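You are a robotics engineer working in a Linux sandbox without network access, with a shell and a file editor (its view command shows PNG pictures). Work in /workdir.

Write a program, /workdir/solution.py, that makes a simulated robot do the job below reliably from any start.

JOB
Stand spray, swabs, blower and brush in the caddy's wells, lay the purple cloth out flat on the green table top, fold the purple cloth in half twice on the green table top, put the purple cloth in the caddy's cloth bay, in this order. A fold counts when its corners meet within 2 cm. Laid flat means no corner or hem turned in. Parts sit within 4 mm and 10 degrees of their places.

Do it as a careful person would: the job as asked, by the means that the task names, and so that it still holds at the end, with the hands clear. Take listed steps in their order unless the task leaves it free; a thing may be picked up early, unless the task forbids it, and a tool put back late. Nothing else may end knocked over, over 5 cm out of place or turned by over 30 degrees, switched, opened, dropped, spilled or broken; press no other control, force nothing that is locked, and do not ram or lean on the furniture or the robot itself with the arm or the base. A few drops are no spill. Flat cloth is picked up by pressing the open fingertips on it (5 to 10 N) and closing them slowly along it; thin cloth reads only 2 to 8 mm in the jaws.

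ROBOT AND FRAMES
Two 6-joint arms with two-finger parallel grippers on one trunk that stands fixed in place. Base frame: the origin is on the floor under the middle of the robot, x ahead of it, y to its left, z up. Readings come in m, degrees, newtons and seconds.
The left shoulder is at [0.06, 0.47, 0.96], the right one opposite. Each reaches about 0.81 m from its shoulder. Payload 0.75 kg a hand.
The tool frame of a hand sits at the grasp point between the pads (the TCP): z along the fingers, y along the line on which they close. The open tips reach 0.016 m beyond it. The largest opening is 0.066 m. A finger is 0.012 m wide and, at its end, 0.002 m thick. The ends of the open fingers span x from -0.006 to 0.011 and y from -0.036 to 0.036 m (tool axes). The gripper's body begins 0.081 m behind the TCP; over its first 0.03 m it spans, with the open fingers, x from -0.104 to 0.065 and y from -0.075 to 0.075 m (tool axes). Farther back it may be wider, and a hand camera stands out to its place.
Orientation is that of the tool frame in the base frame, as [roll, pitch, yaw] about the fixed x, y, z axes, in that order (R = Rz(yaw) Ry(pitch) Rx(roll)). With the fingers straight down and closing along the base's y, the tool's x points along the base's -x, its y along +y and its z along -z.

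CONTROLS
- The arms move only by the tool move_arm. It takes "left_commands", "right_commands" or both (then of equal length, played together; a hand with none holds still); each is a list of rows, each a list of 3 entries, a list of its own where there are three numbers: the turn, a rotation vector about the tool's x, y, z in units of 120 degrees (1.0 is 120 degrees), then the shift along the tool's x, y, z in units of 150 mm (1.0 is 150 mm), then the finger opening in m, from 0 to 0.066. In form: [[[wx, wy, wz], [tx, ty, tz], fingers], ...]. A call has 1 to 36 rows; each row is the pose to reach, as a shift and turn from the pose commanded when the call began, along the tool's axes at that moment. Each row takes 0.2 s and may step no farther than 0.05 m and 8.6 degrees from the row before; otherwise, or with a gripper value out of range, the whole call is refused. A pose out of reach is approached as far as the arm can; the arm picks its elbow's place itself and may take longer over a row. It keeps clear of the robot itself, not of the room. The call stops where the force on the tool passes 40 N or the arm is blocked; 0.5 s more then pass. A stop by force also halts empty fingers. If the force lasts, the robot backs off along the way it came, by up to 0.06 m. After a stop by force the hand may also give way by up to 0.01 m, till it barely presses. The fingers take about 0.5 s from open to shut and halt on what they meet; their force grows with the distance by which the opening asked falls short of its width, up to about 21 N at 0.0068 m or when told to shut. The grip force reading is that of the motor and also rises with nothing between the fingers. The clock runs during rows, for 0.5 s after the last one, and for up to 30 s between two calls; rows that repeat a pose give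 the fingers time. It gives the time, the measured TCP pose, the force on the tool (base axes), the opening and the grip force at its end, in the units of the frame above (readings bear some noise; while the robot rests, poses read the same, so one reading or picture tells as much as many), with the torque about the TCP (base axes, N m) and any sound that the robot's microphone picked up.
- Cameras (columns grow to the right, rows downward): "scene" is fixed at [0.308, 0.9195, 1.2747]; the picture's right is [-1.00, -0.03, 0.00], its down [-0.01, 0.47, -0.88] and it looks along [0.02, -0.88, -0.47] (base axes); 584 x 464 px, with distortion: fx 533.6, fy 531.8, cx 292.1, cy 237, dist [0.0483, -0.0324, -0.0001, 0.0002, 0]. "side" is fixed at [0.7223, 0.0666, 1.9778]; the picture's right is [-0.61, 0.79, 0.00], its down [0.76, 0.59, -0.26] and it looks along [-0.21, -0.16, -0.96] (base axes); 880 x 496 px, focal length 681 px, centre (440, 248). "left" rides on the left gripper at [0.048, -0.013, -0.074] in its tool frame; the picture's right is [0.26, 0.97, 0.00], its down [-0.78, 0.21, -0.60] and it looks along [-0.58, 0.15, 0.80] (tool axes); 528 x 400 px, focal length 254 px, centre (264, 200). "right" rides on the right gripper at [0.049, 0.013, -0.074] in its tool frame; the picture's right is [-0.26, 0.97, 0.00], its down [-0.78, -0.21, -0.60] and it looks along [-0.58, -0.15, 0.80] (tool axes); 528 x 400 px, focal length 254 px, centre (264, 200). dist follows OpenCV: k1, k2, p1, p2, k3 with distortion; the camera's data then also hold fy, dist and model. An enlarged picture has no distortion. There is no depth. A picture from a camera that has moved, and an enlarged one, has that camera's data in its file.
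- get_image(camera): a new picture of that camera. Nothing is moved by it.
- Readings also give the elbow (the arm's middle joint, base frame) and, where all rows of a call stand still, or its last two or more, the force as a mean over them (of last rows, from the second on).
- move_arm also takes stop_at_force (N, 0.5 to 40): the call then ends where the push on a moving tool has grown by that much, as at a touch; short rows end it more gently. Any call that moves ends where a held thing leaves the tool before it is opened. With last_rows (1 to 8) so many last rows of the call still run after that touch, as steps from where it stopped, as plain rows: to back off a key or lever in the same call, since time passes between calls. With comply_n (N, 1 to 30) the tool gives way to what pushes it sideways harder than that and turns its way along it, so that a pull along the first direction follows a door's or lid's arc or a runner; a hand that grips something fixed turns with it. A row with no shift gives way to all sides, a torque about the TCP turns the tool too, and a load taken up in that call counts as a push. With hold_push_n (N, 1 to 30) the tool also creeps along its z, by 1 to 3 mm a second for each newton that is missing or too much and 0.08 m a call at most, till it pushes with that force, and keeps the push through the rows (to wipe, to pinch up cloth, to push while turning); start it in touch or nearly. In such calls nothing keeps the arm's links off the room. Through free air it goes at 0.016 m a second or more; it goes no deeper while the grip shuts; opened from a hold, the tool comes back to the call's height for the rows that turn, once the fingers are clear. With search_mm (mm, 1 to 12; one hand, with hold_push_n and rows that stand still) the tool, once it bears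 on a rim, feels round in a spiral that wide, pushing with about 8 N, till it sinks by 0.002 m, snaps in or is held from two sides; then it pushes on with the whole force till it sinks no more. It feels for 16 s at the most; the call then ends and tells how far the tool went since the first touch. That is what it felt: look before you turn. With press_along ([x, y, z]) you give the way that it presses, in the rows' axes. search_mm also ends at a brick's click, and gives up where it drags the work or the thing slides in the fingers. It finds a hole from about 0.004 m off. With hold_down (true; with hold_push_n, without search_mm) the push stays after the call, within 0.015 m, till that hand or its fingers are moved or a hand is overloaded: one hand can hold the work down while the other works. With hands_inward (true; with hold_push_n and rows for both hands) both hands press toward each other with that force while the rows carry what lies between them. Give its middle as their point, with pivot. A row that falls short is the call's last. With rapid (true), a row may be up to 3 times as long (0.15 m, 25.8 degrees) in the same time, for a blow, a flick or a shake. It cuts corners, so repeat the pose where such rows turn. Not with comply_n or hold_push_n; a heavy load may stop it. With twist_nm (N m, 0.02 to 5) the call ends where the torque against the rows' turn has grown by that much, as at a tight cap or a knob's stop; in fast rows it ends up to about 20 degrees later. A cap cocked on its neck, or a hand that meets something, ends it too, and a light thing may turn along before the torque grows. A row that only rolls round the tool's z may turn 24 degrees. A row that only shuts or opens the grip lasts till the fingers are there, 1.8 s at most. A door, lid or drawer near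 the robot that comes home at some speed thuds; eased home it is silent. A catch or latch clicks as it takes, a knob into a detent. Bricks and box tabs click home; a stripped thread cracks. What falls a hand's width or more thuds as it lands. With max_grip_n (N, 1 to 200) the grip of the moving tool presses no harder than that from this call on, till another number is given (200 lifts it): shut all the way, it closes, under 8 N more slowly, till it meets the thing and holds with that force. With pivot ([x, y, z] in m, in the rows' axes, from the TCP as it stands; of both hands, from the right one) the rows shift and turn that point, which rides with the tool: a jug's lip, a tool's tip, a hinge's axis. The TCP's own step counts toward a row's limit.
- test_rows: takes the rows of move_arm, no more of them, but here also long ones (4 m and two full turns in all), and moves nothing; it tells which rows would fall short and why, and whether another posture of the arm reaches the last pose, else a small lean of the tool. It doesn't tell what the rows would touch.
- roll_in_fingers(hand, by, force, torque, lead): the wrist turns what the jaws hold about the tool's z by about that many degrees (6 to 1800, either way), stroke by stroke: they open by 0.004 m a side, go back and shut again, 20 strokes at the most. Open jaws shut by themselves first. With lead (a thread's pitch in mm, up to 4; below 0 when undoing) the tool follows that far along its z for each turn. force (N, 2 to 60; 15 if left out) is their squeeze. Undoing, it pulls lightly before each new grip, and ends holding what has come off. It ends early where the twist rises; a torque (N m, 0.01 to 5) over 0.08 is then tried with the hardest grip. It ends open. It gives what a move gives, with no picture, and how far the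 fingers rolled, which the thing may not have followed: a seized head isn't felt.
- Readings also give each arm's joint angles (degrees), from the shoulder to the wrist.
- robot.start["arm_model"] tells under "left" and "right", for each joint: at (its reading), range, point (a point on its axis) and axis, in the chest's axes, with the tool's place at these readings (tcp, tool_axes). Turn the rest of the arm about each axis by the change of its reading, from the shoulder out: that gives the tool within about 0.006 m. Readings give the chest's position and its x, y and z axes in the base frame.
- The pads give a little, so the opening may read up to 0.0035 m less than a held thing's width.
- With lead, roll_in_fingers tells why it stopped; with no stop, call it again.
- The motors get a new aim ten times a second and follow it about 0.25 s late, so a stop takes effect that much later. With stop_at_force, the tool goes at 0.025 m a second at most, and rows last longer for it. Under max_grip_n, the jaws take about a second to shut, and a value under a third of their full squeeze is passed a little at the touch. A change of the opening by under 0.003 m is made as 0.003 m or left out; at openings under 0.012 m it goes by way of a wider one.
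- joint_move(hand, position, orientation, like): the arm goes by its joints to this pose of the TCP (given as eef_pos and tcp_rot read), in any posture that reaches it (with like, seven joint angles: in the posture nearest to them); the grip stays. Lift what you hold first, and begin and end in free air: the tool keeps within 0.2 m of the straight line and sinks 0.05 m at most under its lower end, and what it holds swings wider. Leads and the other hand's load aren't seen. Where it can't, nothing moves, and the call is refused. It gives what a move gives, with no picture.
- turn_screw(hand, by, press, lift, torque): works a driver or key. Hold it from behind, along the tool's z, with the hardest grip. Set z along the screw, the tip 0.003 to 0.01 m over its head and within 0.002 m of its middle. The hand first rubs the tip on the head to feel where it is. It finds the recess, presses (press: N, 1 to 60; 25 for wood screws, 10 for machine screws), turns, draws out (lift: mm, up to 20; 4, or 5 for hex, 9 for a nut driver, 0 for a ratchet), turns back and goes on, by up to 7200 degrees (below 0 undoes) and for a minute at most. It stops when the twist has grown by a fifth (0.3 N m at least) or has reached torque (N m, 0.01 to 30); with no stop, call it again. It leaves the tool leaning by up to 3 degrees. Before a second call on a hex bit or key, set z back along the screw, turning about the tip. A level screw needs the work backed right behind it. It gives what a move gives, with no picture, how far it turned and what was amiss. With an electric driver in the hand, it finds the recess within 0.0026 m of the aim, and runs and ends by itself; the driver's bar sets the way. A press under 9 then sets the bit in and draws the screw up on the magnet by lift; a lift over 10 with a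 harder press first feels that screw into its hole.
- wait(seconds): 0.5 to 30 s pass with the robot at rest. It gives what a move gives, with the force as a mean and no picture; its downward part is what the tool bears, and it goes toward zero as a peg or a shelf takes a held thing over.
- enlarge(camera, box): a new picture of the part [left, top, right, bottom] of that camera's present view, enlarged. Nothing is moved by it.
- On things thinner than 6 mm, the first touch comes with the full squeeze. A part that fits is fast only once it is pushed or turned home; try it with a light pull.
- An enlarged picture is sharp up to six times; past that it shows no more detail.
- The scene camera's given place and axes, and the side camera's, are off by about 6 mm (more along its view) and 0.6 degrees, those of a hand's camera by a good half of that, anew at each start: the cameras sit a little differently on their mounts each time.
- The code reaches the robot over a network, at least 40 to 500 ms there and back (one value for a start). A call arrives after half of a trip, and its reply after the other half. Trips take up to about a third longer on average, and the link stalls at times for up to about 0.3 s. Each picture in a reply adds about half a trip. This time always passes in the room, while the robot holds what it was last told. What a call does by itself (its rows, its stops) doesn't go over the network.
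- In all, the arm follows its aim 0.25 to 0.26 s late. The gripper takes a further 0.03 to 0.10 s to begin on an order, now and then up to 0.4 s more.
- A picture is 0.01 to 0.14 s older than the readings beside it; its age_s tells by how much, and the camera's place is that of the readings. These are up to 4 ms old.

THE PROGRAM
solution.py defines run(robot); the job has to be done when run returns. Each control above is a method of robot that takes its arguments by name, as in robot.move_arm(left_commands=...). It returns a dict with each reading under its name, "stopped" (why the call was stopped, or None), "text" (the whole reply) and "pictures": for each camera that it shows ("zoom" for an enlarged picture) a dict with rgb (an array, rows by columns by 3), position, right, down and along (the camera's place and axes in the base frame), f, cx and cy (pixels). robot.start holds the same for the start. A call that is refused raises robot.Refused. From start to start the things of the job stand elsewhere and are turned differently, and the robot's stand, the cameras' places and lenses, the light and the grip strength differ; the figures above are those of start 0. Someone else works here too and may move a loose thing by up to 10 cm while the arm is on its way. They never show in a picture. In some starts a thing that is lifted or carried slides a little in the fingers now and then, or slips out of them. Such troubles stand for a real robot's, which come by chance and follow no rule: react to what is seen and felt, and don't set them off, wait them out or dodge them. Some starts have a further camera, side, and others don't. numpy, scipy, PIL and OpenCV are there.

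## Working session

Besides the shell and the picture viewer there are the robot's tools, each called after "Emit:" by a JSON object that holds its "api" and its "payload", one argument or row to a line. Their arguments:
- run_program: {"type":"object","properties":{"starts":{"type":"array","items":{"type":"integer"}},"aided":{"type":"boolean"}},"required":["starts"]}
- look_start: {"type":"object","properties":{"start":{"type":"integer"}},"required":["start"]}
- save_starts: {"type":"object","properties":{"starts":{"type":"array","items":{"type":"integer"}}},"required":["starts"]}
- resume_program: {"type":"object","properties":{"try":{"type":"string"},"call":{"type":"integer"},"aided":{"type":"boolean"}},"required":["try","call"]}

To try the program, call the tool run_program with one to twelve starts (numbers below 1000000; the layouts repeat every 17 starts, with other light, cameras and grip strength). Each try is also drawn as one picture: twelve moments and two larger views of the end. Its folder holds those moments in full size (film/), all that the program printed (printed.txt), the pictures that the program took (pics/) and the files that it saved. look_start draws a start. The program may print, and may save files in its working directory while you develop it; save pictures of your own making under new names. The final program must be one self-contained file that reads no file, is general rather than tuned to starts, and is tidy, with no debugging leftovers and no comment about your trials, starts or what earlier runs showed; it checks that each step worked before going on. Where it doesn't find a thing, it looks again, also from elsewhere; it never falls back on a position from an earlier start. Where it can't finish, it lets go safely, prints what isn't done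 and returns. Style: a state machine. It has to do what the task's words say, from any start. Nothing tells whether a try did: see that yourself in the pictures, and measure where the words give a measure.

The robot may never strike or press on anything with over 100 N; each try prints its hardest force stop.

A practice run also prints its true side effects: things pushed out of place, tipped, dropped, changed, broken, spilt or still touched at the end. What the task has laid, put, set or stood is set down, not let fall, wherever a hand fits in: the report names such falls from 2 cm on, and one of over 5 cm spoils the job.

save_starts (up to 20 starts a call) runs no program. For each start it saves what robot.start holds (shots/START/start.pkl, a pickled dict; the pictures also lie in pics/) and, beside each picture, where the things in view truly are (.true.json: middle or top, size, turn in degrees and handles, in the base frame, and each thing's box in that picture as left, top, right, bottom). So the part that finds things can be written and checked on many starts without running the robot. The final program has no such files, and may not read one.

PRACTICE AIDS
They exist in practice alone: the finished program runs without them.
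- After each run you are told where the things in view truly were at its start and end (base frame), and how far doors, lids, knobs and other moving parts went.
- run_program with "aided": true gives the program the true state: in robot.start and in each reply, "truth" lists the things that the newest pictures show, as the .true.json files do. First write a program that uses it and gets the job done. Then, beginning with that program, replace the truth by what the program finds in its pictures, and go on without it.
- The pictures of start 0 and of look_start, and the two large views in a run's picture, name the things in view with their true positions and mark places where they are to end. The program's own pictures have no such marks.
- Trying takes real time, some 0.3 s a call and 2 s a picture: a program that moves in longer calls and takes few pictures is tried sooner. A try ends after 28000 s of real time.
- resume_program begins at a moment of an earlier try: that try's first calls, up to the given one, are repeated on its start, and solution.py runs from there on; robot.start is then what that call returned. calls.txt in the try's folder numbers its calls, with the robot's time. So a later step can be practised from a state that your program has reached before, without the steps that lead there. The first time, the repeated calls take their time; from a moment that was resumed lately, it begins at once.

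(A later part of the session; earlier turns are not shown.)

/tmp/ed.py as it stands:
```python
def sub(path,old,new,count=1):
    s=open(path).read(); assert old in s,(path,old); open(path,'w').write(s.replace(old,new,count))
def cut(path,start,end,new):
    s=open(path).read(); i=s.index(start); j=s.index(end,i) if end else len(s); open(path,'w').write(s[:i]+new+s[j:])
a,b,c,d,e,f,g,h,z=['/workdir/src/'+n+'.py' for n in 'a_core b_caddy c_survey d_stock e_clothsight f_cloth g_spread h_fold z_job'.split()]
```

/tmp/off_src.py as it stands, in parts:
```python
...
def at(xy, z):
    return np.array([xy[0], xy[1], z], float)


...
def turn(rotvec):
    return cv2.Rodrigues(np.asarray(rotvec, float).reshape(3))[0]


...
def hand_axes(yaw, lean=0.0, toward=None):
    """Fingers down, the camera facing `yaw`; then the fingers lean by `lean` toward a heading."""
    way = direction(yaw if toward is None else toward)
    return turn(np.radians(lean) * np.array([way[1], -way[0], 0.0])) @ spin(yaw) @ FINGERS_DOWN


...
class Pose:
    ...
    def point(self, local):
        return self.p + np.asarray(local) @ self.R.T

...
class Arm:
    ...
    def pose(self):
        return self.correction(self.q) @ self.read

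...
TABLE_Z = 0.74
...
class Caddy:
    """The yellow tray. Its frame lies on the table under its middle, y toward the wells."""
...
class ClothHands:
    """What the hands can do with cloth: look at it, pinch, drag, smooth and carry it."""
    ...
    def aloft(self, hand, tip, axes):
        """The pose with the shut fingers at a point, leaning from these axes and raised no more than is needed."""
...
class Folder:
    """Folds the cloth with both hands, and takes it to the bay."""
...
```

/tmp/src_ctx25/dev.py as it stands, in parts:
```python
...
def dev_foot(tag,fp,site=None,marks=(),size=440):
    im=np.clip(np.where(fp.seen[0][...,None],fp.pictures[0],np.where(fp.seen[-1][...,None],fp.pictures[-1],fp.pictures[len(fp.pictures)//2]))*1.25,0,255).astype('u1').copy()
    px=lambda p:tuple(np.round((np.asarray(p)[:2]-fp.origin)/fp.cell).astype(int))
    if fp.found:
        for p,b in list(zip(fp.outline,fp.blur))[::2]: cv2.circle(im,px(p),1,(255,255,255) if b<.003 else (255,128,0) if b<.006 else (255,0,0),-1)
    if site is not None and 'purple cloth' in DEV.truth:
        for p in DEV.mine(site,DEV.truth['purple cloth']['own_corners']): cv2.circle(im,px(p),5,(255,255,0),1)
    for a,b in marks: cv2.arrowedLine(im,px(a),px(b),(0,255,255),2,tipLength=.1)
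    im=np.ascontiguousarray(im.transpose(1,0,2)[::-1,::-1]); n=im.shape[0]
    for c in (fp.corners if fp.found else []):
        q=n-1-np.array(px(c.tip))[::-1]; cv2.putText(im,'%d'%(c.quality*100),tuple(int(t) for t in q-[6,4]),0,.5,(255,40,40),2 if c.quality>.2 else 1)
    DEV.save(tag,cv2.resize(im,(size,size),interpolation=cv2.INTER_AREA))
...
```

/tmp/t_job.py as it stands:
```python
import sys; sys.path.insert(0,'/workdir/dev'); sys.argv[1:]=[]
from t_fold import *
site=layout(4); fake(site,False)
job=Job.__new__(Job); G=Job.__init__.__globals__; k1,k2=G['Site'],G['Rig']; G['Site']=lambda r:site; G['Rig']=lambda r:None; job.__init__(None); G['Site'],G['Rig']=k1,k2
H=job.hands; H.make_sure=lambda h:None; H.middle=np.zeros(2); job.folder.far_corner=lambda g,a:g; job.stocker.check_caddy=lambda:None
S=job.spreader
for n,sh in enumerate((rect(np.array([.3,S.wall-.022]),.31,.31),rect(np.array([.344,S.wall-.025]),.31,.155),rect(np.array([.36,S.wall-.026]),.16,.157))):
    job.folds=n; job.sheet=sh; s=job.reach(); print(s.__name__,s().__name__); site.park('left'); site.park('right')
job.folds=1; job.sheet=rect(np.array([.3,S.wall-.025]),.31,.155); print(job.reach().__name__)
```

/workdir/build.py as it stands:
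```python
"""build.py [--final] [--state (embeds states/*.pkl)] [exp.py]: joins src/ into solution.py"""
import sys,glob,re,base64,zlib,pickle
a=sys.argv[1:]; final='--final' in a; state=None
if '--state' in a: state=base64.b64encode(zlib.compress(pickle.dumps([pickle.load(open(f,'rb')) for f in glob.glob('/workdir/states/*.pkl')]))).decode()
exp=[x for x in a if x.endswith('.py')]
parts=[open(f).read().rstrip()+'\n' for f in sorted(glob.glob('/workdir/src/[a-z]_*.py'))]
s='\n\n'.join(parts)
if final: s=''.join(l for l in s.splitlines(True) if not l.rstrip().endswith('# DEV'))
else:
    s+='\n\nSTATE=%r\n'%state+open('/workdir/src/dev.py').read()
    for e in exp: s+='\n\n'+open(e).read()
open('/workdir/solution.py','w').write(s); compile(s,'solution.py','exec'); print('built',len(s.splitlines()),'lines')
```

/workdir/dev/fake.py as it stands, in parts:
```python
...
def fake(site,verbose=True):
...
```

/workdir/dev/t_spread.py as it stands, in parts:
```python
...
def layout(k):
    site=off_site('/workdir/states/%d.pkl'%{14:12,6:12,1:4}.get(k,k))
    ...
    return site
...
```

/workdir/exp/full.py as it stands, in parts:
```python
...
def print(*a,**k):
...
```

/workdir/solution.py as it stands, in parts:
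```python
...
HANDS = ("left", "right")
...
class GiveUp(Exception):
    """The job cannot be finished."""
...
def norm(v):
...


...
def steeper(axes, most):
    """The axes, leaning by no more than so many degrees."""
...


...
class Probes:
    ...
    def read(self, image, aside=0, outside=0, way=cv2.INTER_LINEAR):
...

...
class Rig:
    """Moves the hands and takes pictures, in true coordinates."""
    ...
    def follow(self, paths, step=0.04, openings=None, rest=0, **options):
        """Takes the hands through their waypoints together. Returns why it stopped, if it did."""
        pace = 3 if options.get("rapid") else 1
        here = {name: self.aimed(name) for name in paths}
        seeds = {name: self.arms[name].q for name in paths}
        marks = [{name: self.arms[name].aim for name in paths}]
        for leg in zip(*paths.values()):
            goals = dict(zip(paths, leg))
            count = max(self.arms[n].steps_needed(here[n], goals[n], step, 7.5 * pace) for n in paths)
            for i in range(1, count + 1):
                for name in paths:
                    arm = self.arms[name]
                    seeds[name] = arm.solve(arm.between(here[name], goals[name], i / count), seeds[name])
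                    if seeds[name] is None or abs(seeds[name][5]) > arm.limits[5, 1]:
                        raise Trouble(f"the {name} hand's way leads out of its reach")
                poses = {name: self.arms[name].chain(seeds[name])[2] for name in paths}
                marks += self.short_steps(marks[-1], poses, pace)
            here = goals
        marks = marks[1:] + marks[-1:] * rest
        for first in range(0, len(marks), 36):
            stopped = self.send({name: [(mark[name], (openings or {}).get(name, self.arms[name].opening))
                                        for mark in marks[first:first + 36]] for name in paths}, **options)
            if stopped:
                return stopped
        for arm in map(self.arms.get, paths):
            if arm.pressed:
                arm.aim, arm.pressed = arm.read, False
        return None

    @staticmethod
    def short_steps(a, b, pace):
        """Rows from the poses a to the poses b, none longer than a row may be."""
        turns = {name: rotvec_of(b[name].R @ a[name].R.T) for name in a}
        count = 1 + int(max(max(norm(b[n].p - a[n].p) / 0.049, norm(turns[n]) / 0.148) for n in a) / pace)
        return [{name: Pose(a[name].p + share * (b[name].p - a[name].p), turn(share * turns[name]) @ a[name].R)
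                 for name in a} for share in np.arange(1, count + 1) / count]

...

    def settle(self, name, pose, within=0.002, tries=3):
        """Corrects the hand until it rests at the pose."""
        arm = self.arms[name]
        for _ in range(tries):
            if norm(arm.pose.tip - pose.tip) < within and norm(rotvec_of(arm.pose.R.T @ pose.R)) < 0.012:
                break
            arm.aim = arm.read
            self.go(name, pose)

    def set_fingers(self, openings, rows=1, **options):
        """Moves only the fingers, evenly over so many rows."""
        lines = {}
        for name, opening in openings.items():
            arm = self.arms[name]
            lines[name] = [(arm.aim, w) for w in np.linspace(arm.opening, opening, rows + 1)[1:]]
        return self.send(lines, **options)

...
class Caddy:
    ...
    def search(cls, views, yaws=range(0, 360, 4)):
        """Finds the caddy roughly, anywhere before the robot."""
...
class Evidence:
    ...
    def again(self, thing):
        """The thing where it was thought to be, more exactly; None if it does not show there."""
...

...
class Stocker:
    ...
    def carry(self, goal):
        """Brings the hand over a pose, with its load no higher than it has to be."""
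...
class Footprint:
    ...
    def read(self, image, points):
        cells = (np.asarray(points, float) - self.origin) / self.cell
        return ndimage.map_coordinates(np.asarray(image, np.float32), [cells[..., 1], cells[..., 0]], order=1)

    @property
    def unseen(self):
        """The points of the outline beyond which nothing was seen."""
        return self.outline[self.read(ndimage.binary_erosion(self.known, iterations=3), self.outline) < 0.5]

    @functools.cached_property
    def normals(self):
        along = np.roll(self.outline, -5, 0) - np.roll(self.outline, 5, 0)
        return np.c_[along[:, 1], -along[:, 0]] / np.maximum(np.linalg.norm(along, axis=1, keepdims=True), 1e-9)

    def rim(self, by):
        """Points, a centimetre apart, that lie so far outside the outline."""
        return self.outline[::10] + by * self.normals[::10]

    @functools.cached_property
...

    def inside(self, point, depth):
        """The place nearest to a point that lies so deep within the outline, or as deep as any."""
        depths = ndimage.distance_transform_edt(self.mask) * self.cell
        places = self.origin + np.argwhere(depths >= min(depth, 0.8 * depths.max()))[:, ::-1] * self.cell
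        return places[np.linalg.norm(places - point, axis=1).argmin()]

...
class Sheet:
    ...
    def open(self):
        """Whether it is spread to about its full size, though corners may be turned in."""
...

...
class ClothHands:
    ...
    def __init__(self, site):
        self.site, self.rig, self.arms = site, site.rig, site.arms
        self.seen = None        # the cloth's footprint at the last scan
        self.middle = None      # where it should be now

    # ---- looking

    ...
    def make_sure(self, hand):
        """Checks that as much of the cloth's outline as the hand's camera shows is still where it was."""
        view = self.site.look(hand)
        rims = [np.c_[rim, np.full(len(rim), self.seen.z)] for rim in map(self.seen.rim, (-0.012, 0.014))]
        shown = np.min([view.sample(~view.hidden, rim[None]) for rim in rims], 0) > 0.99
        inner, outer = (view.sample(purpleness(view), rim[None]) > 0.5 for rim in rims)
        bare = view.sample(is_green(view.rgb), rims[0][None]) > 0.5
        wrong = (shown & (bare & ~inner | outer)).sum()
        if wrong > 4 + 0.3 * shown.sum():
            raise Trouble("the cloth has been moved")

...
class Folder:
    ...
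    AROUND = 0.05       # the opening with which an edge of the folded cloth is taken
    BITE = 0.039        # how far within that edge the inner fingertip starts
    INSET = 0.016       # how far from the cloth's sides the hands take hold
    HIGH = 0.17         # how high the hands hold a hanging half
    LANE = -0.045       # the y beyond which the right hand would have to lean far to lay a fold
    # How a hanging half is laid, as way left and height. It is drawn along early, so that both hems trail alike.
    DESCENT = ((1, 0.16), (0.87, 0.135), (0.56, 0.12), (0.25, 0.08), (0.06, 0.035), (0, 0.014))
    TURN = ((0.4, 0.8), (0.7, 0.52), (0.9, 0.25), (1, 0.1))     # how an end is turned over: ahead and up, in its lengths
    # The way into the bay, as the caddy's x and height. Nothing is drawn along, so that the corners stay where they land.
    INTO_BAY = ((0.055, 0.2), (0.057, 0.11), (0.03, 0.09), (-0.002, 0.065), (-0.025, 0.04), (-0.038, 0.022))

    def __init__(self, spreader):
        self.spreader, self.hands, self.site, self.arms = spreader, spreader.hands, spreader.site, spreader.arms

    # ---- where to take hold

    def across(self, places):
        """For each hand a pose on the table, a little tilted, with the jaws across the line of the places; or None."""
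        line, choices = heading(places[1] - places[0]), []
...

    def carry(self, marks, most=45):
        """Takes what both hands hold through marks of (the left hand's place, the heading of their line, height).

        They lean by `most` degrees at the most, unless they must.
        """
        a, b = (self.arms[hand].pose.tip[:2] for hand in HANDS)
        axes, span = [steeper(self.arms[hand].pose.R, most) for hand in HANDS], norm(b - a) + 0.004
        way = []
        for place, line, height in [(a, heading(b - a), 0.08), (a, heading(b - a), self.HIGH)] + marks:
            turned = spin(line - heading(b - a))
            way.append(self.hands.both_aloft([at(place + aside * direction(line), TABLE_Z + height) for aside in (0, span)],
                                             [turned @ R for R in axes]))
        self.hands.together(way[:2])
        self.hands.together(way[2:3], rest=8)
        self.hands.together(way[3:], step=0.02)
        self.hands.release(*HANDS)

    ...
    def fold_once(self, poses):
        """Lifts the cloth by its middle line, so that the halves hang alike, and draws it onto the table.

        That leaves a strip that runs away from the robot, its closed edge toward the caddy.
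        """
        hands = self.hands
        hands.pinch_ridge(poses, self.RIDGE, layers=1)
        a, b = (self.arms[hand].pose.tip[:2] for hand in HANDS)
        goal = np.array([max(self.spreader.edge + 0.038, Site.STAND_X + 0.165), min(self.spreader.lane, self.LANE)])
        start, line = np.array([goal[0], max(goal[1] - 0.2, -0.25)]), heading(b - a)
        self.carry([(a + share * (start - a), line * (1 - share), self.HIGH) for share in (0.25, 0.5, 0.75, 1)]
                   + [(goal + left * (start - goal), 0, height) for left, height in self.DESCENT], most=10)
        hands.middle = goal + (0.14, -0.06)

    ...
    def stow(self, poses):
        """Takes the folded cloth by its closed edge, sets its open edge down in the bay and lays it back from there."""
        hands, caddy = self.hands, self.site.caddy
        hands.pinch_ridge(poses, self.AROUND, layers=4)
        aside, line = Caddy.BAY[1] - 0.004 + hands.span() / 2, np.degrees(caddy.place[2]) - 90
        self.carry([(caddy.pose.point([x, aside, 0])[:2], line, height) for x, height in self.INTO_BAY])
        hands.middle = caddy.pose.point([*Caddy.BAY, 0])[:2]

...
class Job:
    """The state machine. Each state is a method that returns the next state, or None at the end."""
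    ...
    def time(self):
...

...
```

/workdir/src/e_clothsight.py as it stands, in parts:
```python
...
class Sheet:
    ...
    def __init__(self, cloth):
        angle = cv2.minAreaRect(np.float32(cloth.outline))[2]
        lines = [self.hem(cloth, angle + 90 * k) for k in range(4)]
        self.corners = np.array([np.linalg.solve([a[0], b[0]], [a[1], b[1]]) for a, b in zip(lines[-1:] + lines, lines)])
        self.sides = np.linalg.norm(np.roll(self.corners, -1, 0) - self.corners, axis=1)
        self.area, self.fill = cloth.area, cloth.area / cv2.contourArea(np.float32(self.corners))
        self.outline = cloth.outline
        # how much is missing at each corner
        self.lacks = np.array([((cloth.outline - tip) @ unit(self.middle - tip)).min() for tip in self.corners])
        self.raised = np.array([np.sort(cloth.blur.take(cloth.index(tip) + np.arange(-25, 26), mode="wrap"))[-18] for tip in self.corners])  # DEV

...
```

```bash
cd /workdir; grep -A26 "^stow" runs/096_start69/log.txt | tail -10 | cut -c1-260; sed -n 2651,2657p runs/095_start55/solution.py
cat > /tmp/e2.py <<'E'
exec(open('/tmp/ed.py').read())
sub(h,'''    # The way into the bay, as the caddy's x and height. Nothing is drawn along, so that the corners stay where they land.
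    INTO_BAY = ((0.055, 0.2), (0.057, 0.11), (0.03, 0.09), (-0.002, 0.065), (-0.025, 0.04), (-0.038, 0.022))
''','''    # The way into the bay, as the caddy's x and height. It draws back as it sinks, so that the layers don't splay.
    INTO_BAY = ((0.066, 0.19), (0.068, 0.14), (0.04, 0.115), (0.005, 0.082), (-0.03, 0.05), (-0.056, 0.022))
''')
sub(f,'''        self.middle = None      # where it should be now
''','''        self.middle = None      # where it should be now
        self.doubted = np.inf   # where it lay when it last seemed to have been moved
''')
sub(f,'''        if wrong > 4 + 0.3 * shown.sum():
''','''        if wrong > 4 + 0.3 * shown.sum() and norm(self.seen.middle - self.doubted) > 0.004:
            self.doubted = self.seen.middle
''')
sub(f,'''        """Checks that as much of the cloth's outline as the hand's camera shows is still where it was."""''',
'''        """Checks that as much of the cloth's outline as the hand's camera shows is still where it was.

        A doubt that a new scan has cleared is not raised again.
        """''')
sub(a,'''        pace = 3 if options.get("rapid") else 1
''','')
sub(a,"step, 7.5 * pace)","step, 7.5)")
sub(a,"self.short_steps(marks[-1], poses, pace)","self.short_steps(marks[-1], poses)")
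sub(a,"def short_steps(a, b, pace):","def short_steps(a, b):")
sub(a,"/ 0.148) for n in a) / pace)","/ 0.148) for n in a))")
cut(a,"    def settle(self","    def set_fingers(","")
cut(e,'''    @functools.cached_property
    def blur(self):''',"    def inside(self","")
s=open(e).read(); s=''.join(l for l in s.splitlines(True) if 'self.raised = np.array' not in l); open(e,'w').write(s)
E
cp -r src /tmp/src_096; python /tmp/e2.py; sed -i 's/zip(fp.outline,fp.blur)/zip(fp.outline,0*fp.outline[:,0])/' src/dev.py; grep -n "raised" src/dev.py | cut -c1-200; diff -r /tmp/src_096 src | grep -v "^Binary" | head -90; python build.py exp/full.py; ANG='[0]' W=1 python dev/t_fold.py 3 0 2 8 3 14 | grep -v "level\|eased\|ridge" | cut -c1-160
```

```text
   !! short [0.4599 0.1298 0.9038] [0.4656 0.1481 0.8614] time_s: 1148.1
left_eef_pos: [0.4599, 0.1298, 0.9038]
left_tcp_rot: [-100.7, -37.4, -156.7]
left_ft_force: [-9.5, 0.0, 31.7]
left_ft_torque: [6.43, -1.23, 1.51]
left_gripper_width: 0.0034
left_finger_force: 32.8
left_joint angles: [23.8, 31.9, 0.0, 114.5, 121.2, 61.5, -23.7]
left_elbow: [0.2508, 0.3
trouble: the cloth was not carried to the end (the left hand fell short)
        tilt, near = (8, -25), -0.068
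        axes = turn(np.radians((*tilt, 0))) @ self.arms["right"].pose.R
        far = next((x for x in (0.11, 0.1, 0.09, 0.08)
                    if hands.aloft("right", caddy.pose.point([x, aside[1], 0.135]), axes).R[2, 2] < -0.6), 0.07)
        self.carry([(caddy.pose.point([far + share * (near - far), aside[0], 0])[:2], np.degrees(caddy.place[2]) - 90, height)
                    for share, height in self.INTO_BAY], tilt=tilt)
        hands.middle = caddy.pose.point([*Caddy.BAY, 0])[:2]
124:    if s.fill>.85 and s.sides.min()>.12: print('     sheet',r(s.sides),'fill %.2f'%s.fill,'lacks',r(s.lacks),'raised',r(s.raised),'at',r(s.corners[s.corners.sum(1).argmin()]),*([] if not t else ['
diff -r /tmp/src_096/a_core.py src/a_core.py
379d378
<         pace = 3 if options.get("rapid") else 1
385c384
<             count = max(self.arms[n].steps_needed(here[n], goals[n], step, 7.5 * pace) for n in paths)
---
>             count = max(self.arms[n].steps_needed(here[n], goals[n], step, 7.5) for n in paths)
393c392
<                 marks += self.short_steps(marks[-1], poses, pace)
---
>                 marks += self.short_steps(marks[-1], poses)
407c406
<     def short_steps(a, b, pace):
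---
>     def short_steps(a, b):
410c409
<         count = 1 + int(max(max(norm(b[n].p - a[n].p) / 0.049, norm(turns[n]) / 0.148) for n in a) / pace)
---
>         count = 1 + int(max(max(norm(b[n].p - a[n].p) / 0.049, norm(turns[n]) / 0.148) for n in a))
431,439d429
< 
<     def settle(self, name, pose, within=0.002, tries=3):
<         """Corrects the hand until it rests at the pose."""
<         arm = self.arms[name]
<         for _ in range(tries):
<             if norm(arm.pose.tip - pose.tip) < within and norm(rotvec_of(arm.pose.R.T @ pose.R)) < 0.012:
<                 break
<             arm.aim = arm.read
<             self.go(name, pose)
diff -r /tmp/src_096/dev.py src/dev.py
70c70
<         for p,b in list(zip(fp.outline,fp.blur))[::2]: cv2.circle(im,px(p),1,(255,255,255) if b<.003 else (255,128,0) if b<.006 else (255,0,0),-1)
---
>         for p,b in list(zip(fp.outline,0*fp.outline[:,0]))[::2]: cv2.circle(im,px(p),1,(255,255,255) if b<.003 else (255,128,0) if b<.006 else (255,0,0),-1)
diff -r /tmp/src_096/e_clothsight.py src/e_clothsight.py
95,101d94
<     @functools.cached_property
<     def blur(self):
<         """For each point of the outline, how far the views disagree on it. They agree only at the table's level."""
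<         widths, seen = self.margins
<         spread = np.where(seen, widths, 0).max(0) - np.where(seen, widths, 1).min(0)
<         return ndimage.median_filter(np.maximum(spread, 0), 9, mode="wrap")
< 
194d186
<         self.raised = np.array([np.sort(cloth.blur.take(cloth.index(tip) + np.arange(-25, 26), mode="wrap"))[-18] for tip in self.corners])  # DEV
diff -r /tmp/src_096/f_cloth.py src/f_cloth.py
16a17
>         self.doubted = np.inf   # where it lay when it last seemed to have been moved
85c86,89
<         """Checks that as much of the cloth's outline as the hand's camera shows is still where it was."""
---
>         """Checks that as much of the cloth's outline as the hand's camera shows is still where it was.
> 
>         A doubt that a new scan has cleared is not raised again.
>         """
93c97,98
<         if wrong > 4 + 0.3 * shown.sum():
---
>         if wrong > 4 + 0.3 * shown.sum() and norm(self.seen.middle - self.doubted) > 0.004:
>             self.doubted = self.seen.middle
diff -r /tmp/src_096/h_fold.py src/h_fold.py
15,16c15,16
<     # The way into the bay, as the caddy's x and height. Nothing is drawn along, so that the corners stay where they land.
<     INTO_BAY = ((0.055, 0.2), (0.057, 0.11), (0.03, 0.09), (-0.002, 0.065), (-0.025, 0.04), (-0.038, 0.022))
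---
>     # The way into the bay, as the caddy's x and height. It draws back as it sinks, so that the layers don't splay.
>     INTO_BAY = ((0.066, 0.19), (0.068, 0.14), (0.04, 0.115), (0.005, 0.082), (-0.03, 0.05), (-0.056, 0.022))
built 3102 lines
==== layout 0 0 [ 0.328 -0.648] [ 0.5544  0.1884 -0.0004]
-- 3
      [393 -31  80] y -91 l 25 [  5 -25]  [ 394 -145   80] y  91 l 42 [ 5 42]  
      [393 -31 170] y -91 l 25 [  5 -25]  [ 394 -145  170] y  91 l 42 [ 5 42]  
      [620 176 190] y -92 l 23 [  8 -22]  [620  61 190] y  99 l 68 [43 67]  
      [622 176 140] y -92 l 23 [  8 -22]  [622  61 152] y  99 l 68 [43 67]  
      [594 176 115] y -92 l 20 [  4 -20]  [594  61 115] y  96 l 58 [27 56]  
      [559 176  82] y -92 l 20 [  4 -20]  [559  61  82] y  93 l 47 [15 47]  
      [524 176  50] y -92 l 20 [  4 -20]  [524  61  50] y  91 l 41 [ 8 40]  
      [498 176  22] y -92 l 25 [  4 -25]  [498  61  22] y  90 l 42 [ 5 42]  
   widths [0.0025, 0.0025]
cpu 0.5
==== layout 2 0 [ 0.328 -0.648] [0.5498 0.1942 0.0034]
-- 3
      [392 -25  80] y -91 l 25 [  5 -25]  [ 395 -140   80] y  91 l 42 [ 5 42]  
      [392 -25 170] y -91 l 25 [  5 -25]  [ 395 -140  170] y  91 l 42 [ 5 42]  
      [616 182 190] y -92 l 23 [  8 -22]  [616  67 190] y  99 l 68 [43 67]  
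      [618 182 140] y -92 l 20 [  4 -20]  [618  67 146] y  99 l 68 [43 67]  
      [590 182 115] y -92 l 20 [  4 -20]  [590  67 115] y  96 l 58 [27 56]  
      [555 182  82] y -92 l 20 [  4 -20]  [555  67  82] y  93 l 47 [15 46]  
      [520 181  50] y -92 l 20 [  4 -20]  [520  67  50] y  91 l 40 [ 8 40]  
      [494 181  22] y -92 l 25 [  4 -25]  [494  67  22] y  90 l 42 [ 5 42]  
   widths [0.0025, 0.0025]
cpu 0.5
==== layout 8 0 [ 0.32  -0.704] [0.5479 0.1485 0.0417]
-- 3
      [384 -74  80] y -91 l 25 [  5 -25]  [ 387 -190   80] y  91 l 42 [ 4 42]  
      [384 -74 170] y -91 l 25 [  5 -25]  [ 387 -190  170] y  91 l 42 [ 4 42]  
      [614 139 190] y -91 l 26 [ 12 -24]  [619  24 190] y 100 l 60 [30 59]  
      [616 139 140] y -90 l 23 [  8 -22]  [621  24 140] y  99 l 57 [25 55]  
      [588 138 115] y -90 l 20 [  5 -20]  [593  23 115] y  96 l 50 [17 49]  
      [553 136  82] y -90 l 20 [  5 -20]  [558  21  82] y  94 l 40 [ 6 40]  
      [518 135  50] y -89 l 25 [  5 -25]  [523  20  50] y  92 l 42 [ 3 42]  
      [492 134  22] y -89 l 25 [  5 -25]  [497  19  22] y  92 l 42 [ 3 42]  
   widths [0.0025, 0.0025]
cpu 0.5
==== layout 3 0 [ 0.276 -0.644] [ 0.4977  0.1925 -0.001 ]
-- 3
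      [377 -27  80] y -91 l 25 [  5 -25]  [ 379 -141   80] y  91 l 42 [ 4 42]  
      [377 -27 170] y -91 l 25 [  5 -25]  [ 379 -141  170] y  91 l 42 [ 4 42]  
      [564 179 190] y -92 l 20 [  4 -20]  [564  65 190] y  95 l 54 [22 53]  
      [566 179 140] y -92 l 20 [  4 -20]  [566  65 140] y  94 l 51 [18 50]  
      [538 179 115] y -92 l 20 [  4 -20]  [538  65 115] y  92 l 44 [11 43]  
      [503 179  82] y -92 l 25 [  4 -25]  [503  65  82] y  90 l 42 [ 5 42]  
      [468 180  50] y -92 l 25 [  4 -25]  [468  66  50] y  90 l 42 [ 5 42]  
      [442 180  22] y -92 l 25 [  4 -25]  [442  66  22] y  90 l 42 [ 5 42]  
   widths [0.0025, 0.0025]
cpu 0.5
==== layout 14 0 [ 0.178 -0.648] [0.4035 0.1904 0.0035]
-- 3
      [377 -29  80] y -91 l 25 [  5 -25]  [ 379 -144   80] y  91 l 42 [ 5 42]  
      [377 -29 170] y -91 l 25 [  5 -25]  [ 379 -144  170] y  91 l 42 [ 5 42]  
      [469 178 190] y -91 l 25 [  4 -25]  [470  64 190] y  90 l 42 [ 5 42]  
      [471 178 140] y -91 l 25 [  4 -25]  [472  64 140] y  90 l 42 [ 5 42]  
      [443 178 115] y -91 l 25 [  4 -25]  [444  63 115] y  90 l 42 [ 5 42]  
      [408 177  82] y -91 l 25 [  4 -25]  [409  63  82] y  90 l 42 [ 5 42]  
      [373 177  50] y -91 l 25 [  4 -25]  [374  63  50] y  90 l 39 [ 3 39]  
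      [347 177  22] y -91 l 27 [  2 -27]  [348  63  22] y  88 l 36 [-1 36]  
   widths [0.0025, 0.0025]
cpu 0.6
```

```bash
cd /workdir; sed -i "s/'raised',r(s.raised),//" src/dev.py; cat > /tmp/t_s.py <<'E'
import sys; sys.path.insert(0,'/workdir/dev'); a=sys.argv[1:]; sys.argv[1:]=[]
from t_fold import *
for k in (1,3,0,14,8):
    site=layout(k); fake(site,False); H=ClothHands(site); c=site.caddy
    for yaw in (90,-90):
      for lean in (31,25,20,15,10):
        R=turn(np.radians(-lean)*np.array([1,0,0]))@hand_axes(yaw)
        o=[]
        for x,h in Folder.INTO_BAY:
            tip=at(c.pose.point([x,Caddy.BAY[1]-.004+.06,0])[:2],TABLE_Z+h); p=H.aloft('left',tip,R)
            o.append('%3.0f/%2.0f'%(np.degrees(np.arccos(-p.R[2,2])),1e3*(p.tip-tip)[2]))
        print(k,yaw,lean,'%.2f'%R[1,2],*o)
E
python /tmp/t_s.py
```

```text
1 90 31 -0.52  31/ 0  31/ 0  31/ 0  29/ 0  23/ 0  24/ 0
1 90 25 -0.42  25/ 0  25/ 0  25/ 0  25/ 0  21/ 0  20/ 0
1 90 20 -0.34  20/ 0  20/ 0  20/ 0  20/ 0  18/ 0  15/ 0
1 90 15 -0.26  15/ 0  15/ 0  15/ 0  15/ 0  15/ 0  11/ 0
1 90 10 -0.17  10/ 0  10/ 0  10/ 0  10/ 0  10/ 0   8/ 0
1 -90 31 -0.52  31/ 0  31/ 0  31/ 0  31/ 0  31/ 0  31/ 0
1 -90 25 -0.42  25/ 0  25/ 0  25/ 0  25/ 0  25/ 0  25/ 0
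1 -90 20 -0.34  20/ 0  20/ 0  20/ 0  20/ 0  20/ 0  20/ 0
1 -90 15 -0.26  15/ 0  15/ 0  15/ 0  15/ 0  15/ 0  15/ 0
1 -90 10 -0.17  13/ 0  10/-0  10/ 0  10/-0  10/ 0  10/ 0
3 90 31 -0.52  31/ 0  31/ 0  31/ 0  27/ 0  25/ 0  27/ 6
3 90 25 -0.42  25/ 0  25/ 0  25/ 0  25/ 0  20/ 0  21/ 0
3 90 20 -0.34  20/ 0  20/ 0  20/ 0  20/ 0  18/ 0  18/ 0
3 90 15 -0.26  15/ 0  15/ 0  15/ 0  15/ 0  15/ 0  12/ 0
3 90 10 -0.17  10/ 0  10/ 0  10/ 0  10/ 0  10/ 0   8/ 0
3 -90 31 -0.52  31/ 0  31/ 0  31/ 0  31/ 0  31/ 0  31/ 0
3 -90 25 -0.42  25/ 0  25/ 0  25/ 0  25/ 0  25/ 0  25/ 0
3 -90 20 -0.34  20/ 0  20/ 0  20/ 0  20/ 0  20/ 0  20/ 0
3 -90 15 -0.26  15/ 0  15/ 0  15/ 0  15/ 0  15/ 0  15/ 0
3 -90 10 -0.17  10/ 0  10/-0  10/ 0  10/-0  10/ 0  10/ 0
0 90 31 -0.52  33/ 0  31/ 0  31/ 0  28/ 0  27/ 0  29/12
0 90 25 -0.42  29/ 0  27/ 0  25/ 0  25/ 0  21/ 0  23/ 0
0 90 20 -0.34  25/ 0  22/ 0  20/ 0  20/ 0  18/ 0  19/ 0
0 90 15 -0.26  23/ 0  20/-0  15/ 0  15/ 0  15/ 0  13/ 0
0 90 10 -0.17  19/ 0  15/ 0  10/ 0  10/ 0  10/ 0   8/ 0
0 -90 31 -0.52  33/ 0  31/ 0  31/ 0  31/ 0  31/ 0  31/ 0
0 -90 25 -0.42  29/ 0  27/ 0  25/ 0  25/ 0  25/ 0  25/ 0
0 -90 20 -0.34  25/ 0  25/ 0  20/ 0  20/ 0  20/ 0  20/ 0
0 -90 15 -0.26  23/ 0  20/ 0  15/ 0  15/ 0  15/ 0  15/ 0
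0 -90 10 -0.17  19/ 0  19/ 0  12/ 0  10/-0  10/ 0  10/ 0
14 90 31 -0.52  31/ 0  31/ 0  31/ 0  27/ 0  23/ 0  22/ 0
14 90 25 -0.42  25/ 0  25/ 0  25/ 0  25/ 0  19/ 0  18/ 0
14 90 20 -0.34  20/ 0  20/ 0  20/ 0  20/ 0  18/ 0  14/ 0
14 90 15 -0.26  15/ 0  15/ 0  15/ 0  15/ 0  15/ 0  11/ 0
14 90 10 -0.17  10/ 0  10/ 0  10/ 0  10/ 0  10/ 0   8/ 0
14 -90 31 -0.52  31/ 0  31/ 0  31/ 0  31/ 0  31/ 0  31/ 0
14 -90 25 -0.42  25/ 0  25/ 0  25/ 0  25/ 0  25/ 0  25/ 0
14 -90 20 -0.34  20/ 0  20/ 0  20/ 0  20/ 0  20/ 0  20/ 0
14 -90 15 -0.26  15/ 0  15/ 0  15/ 0  15/ 0  15/ 0  15/ 0
14 -90 10 -0.17  10/ 0  10/-0  10/ 0  10/-0  10/ 0  10/ 0
8 90 31 -0.52  33/ 0  33/ 0  31/ 0  29/ 0  25/ 0  27/ 0
8 90 25 -0.42  30/ 0  27/ 0  25/ 0  25/ 0  20/ 0  21/ 0
8 90 20 -0.34  28/ 0  25/ 0  20/ 0  20/ 0  18/ 0  16/ 0
8 90 15 -0.26  23/ 0  23/-0  17/ 0  15/ 0  15/ 0  12/ 0
8 90 10 -0.17  23/ 0  19/ 0  13/ 0  10/ 0  10/ 0   8/ 0
8 -90 31 -0.52  36/ 0  33/ 0  31/ 0  31/ 0  31/ 0  31/ 0
8 -90 25 -0.42  30/ 0  30/ 0  25/ 0  25/ 0  25/ 0  25/ 0
8 -90 20 -0.34  28/ 0  25/ 0  20/ 0  20/ 0  20/ 0  20/ 0
8 -90 15 -0.26  23/ 0  23/ 0  17/ 0  15/ 0  15/ 0  15/ 0
8 -90 10 -0.17  23/ 0  19/ 0  13/ 0  10/-0  10/ 0  10/ 0
```

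```bash
cd /workdir; cat > /tmp/e3.py <<'E'
exec(open('/tmp/ed.py').read())
sub(h,"def carry(self, marks, most=45):","def carry(self, marks, leans):")
sub(h,"They lean by `most` degrees at the most, unless they must.","Each leans by its `leans` at the most, unless it must.")
sub(h,"axes, span = [steeper(self.arms[hand].pose.R, most) for hand in HANDS], norm(b - a) + 0.004",
      "axes, span = [steeper(self.arms[hand].pose.R, most) for hand, most in zip(HANDS, leans)], norm(b - a) + 0.004")
sub(h,"for left, height in self.DESCENT], most=10)","for left, height in self.DESCENT], leans=(10, 10))")
sub(h,'''        self.carry([(caddy.pose.point([x, aside, 0])[:2], line, height) for x, height in self.INTO_BAY])''',
      '''        self.carry([(caddy.pose.point([x, aside, 0])[:2], line, height) for x, height in self.INTO_BAY], leans=(20, 45))''')
E
python /tmp/e3.py; python build.py exp/full.py; ANG='[0]' W=1 python dev/t_fold.py 123 3 0 | grep -v "level\|eased\|ridge" | cut -c1-120 | tail -14; timeout 100 python /tmp/t_job.py 2>&1 | grep -v "^ " | head -12 | cut -c1-200
python build.py --final; cp solution.py /tmp/final.py
python - <<'E'
import ast,re,builtins,symtable
s=open('/tmp/final.py').read(); t=ast.parse(s)
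top=set(dir(builtins))
for n in t.body:
    for m in ast.walk(n) if not isinstance(n,(ast.FunctionDef,ast.ClassDef)) else [n]:
        if isinstance(m,(ast.FunctionDef,ast.ClassDef)): top.add(m.name)
        if isinstance(m,ast.Name) and isinstance(m.ctx,ast.Store): top.add(m.id)
        if isinstance(m,ast.alias): top.add((m.asname or m.name).split('.')[0])
def walk(st):
    for y in st.get_symbols():
        if y.is_global() and y.is_referenced() and y.get_name() not in top: print('undefined',y.get_name(),st.get_name())
    for c in st.get_children(): walk(c)
walk(symtable.symtable(s,'f','exec'))
for n in ast.walk(t):
    if isinstance(n,(ast.FunctionDef,ast.ClassDef)) and len(re.findall(r'\b%s\b'%n.name,s))<2 : print('unused',n.name)
for nm in set(re.findall(r'\b[A-Z][A-Z_]{2,}\b',s)):
    if len(re.findall(r'\b%s\b'%nm,s))<2: print('unused const',nm)
print(max(map(len,s.splitlines())),[l for l in s.splitlines() if re.search(r'\btrial|start \d|"side"|truth|open\(',l)])
E
cat >> solution.py <<'E'


# Practice only: a cut-off in real time, and a log of the states.
import time as _time
_BEGUN = _time.time()
Job.TIME = property(lambda job: 4600 if _time.time() - _BEGUN < 60 * 66 else 0)


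def _logged(name, state):
    def call(job):
        print(name, "t %.0f" % job.time, "real %.0f" % ((_time.time() - _BEGUN) / 60),
              "" if job.sheet is None else (np.round(job.sheet.sides * 1e3).tolist(), np.round(job.sheet.lacks * 1e3).tolist()))
        if name in ("spread", "smooth", "fold_once") and _time.time() - _BEGUN > 60 * 58:
            raise GiveUp("the practice time is over")
        if name == "fold_again" and _time.time() - _BEGUN > 60 * 61:
            raise GiveUp("the practice time is over")
        if name in ("stow", "fetch") and _time.time() - _BEGUN > 60 * 63:
            raise GiveUp("the practice time is over")
        return state(job)
    return call


for _name in ("spread", "smooth", "fold_once", "fold_again", "stow", "fetch", "check_wells", "finish"):
    setattr(Job, _name, _logged(_name, getattr(Job, _name)))
E
python -c "import solution"
```

```text
built 3102 lines
      [463 -23  60] y -91 l 30 [  3 -30]  [ 463 -142   60] y -90 l 10 [ 3 10]  
      [486 -23  29] y -91 l 30 [  3 -30]  [ 486 -142   29] y -90 l 10 [ 3 10]  
      [498 -23  12] y -91 l 30 [  3 -30]  [ 498 -142   12] y -90 l 10 [ 3 10]  
-- 3
      [393 -31  80] y -91 l 25 [  4 -25]  [ 394 -145   80] y  91 l 42 [ 5 42]  
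      [393 -31 170] y -91 l 25 [  4 -25]  [ 394 -145  170] y  91 l 42 [ 5 42]  
      [620 176 190] y -93 l 26 [ 11 -24]  [620  61 190] y  99 l 68 [43 67]  
      [622 176 140] y -92 l 23 [  8 -22]  [622  61 152] y  99 l 68 [43 67]  
      [594 176 115] y -92 l 20 [  4 -20]  [594  61 115] y  96 l 58 [27 56]  
      [559 176  82] y -92 l 20 [  4 -20]  [559  61  82] y  93 l 47 [15 47]  
      [524 176  50] y -92 l 25 [  4 -25]  [524  61  50] y  90 l 42 [ 5 42]  
      [498 176  22] y -92 l 25 [  4 -25]  [498  61  22] y  90 l 42 [ 5 42]  
   widths [0.0025, 0.0025]
cpu 1.7
fold_once inspect
fold_again inspect
stow check_bay
inspect
built 2863 lines
unused __matmul__
unused const MORPH_OPEN
unused const CC_STAT_AREA
unused const RETR_EXTERNAL
unused const CHAIN_APPROX_NONE
130 ['    def open(self):']
```

```bash
cd /workdir; cat >> solution.py <<'E'

_send, _cut = Rig.send, []


def _timed_send(rig, *args, **options):
    minutes = (_time.time() - _BEGUN) / 60
    if minutes > 72 or (minutes > 70 and not _cut):
        _cut.append(minutes)
        raise GiveUp("the practice time is over")
    return _send(rig, *args, **options)


Rig.send = _timed_send
E
python -c "import solution"; cp solution.py /tmp/validation.py
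```

```text
(no output)
```

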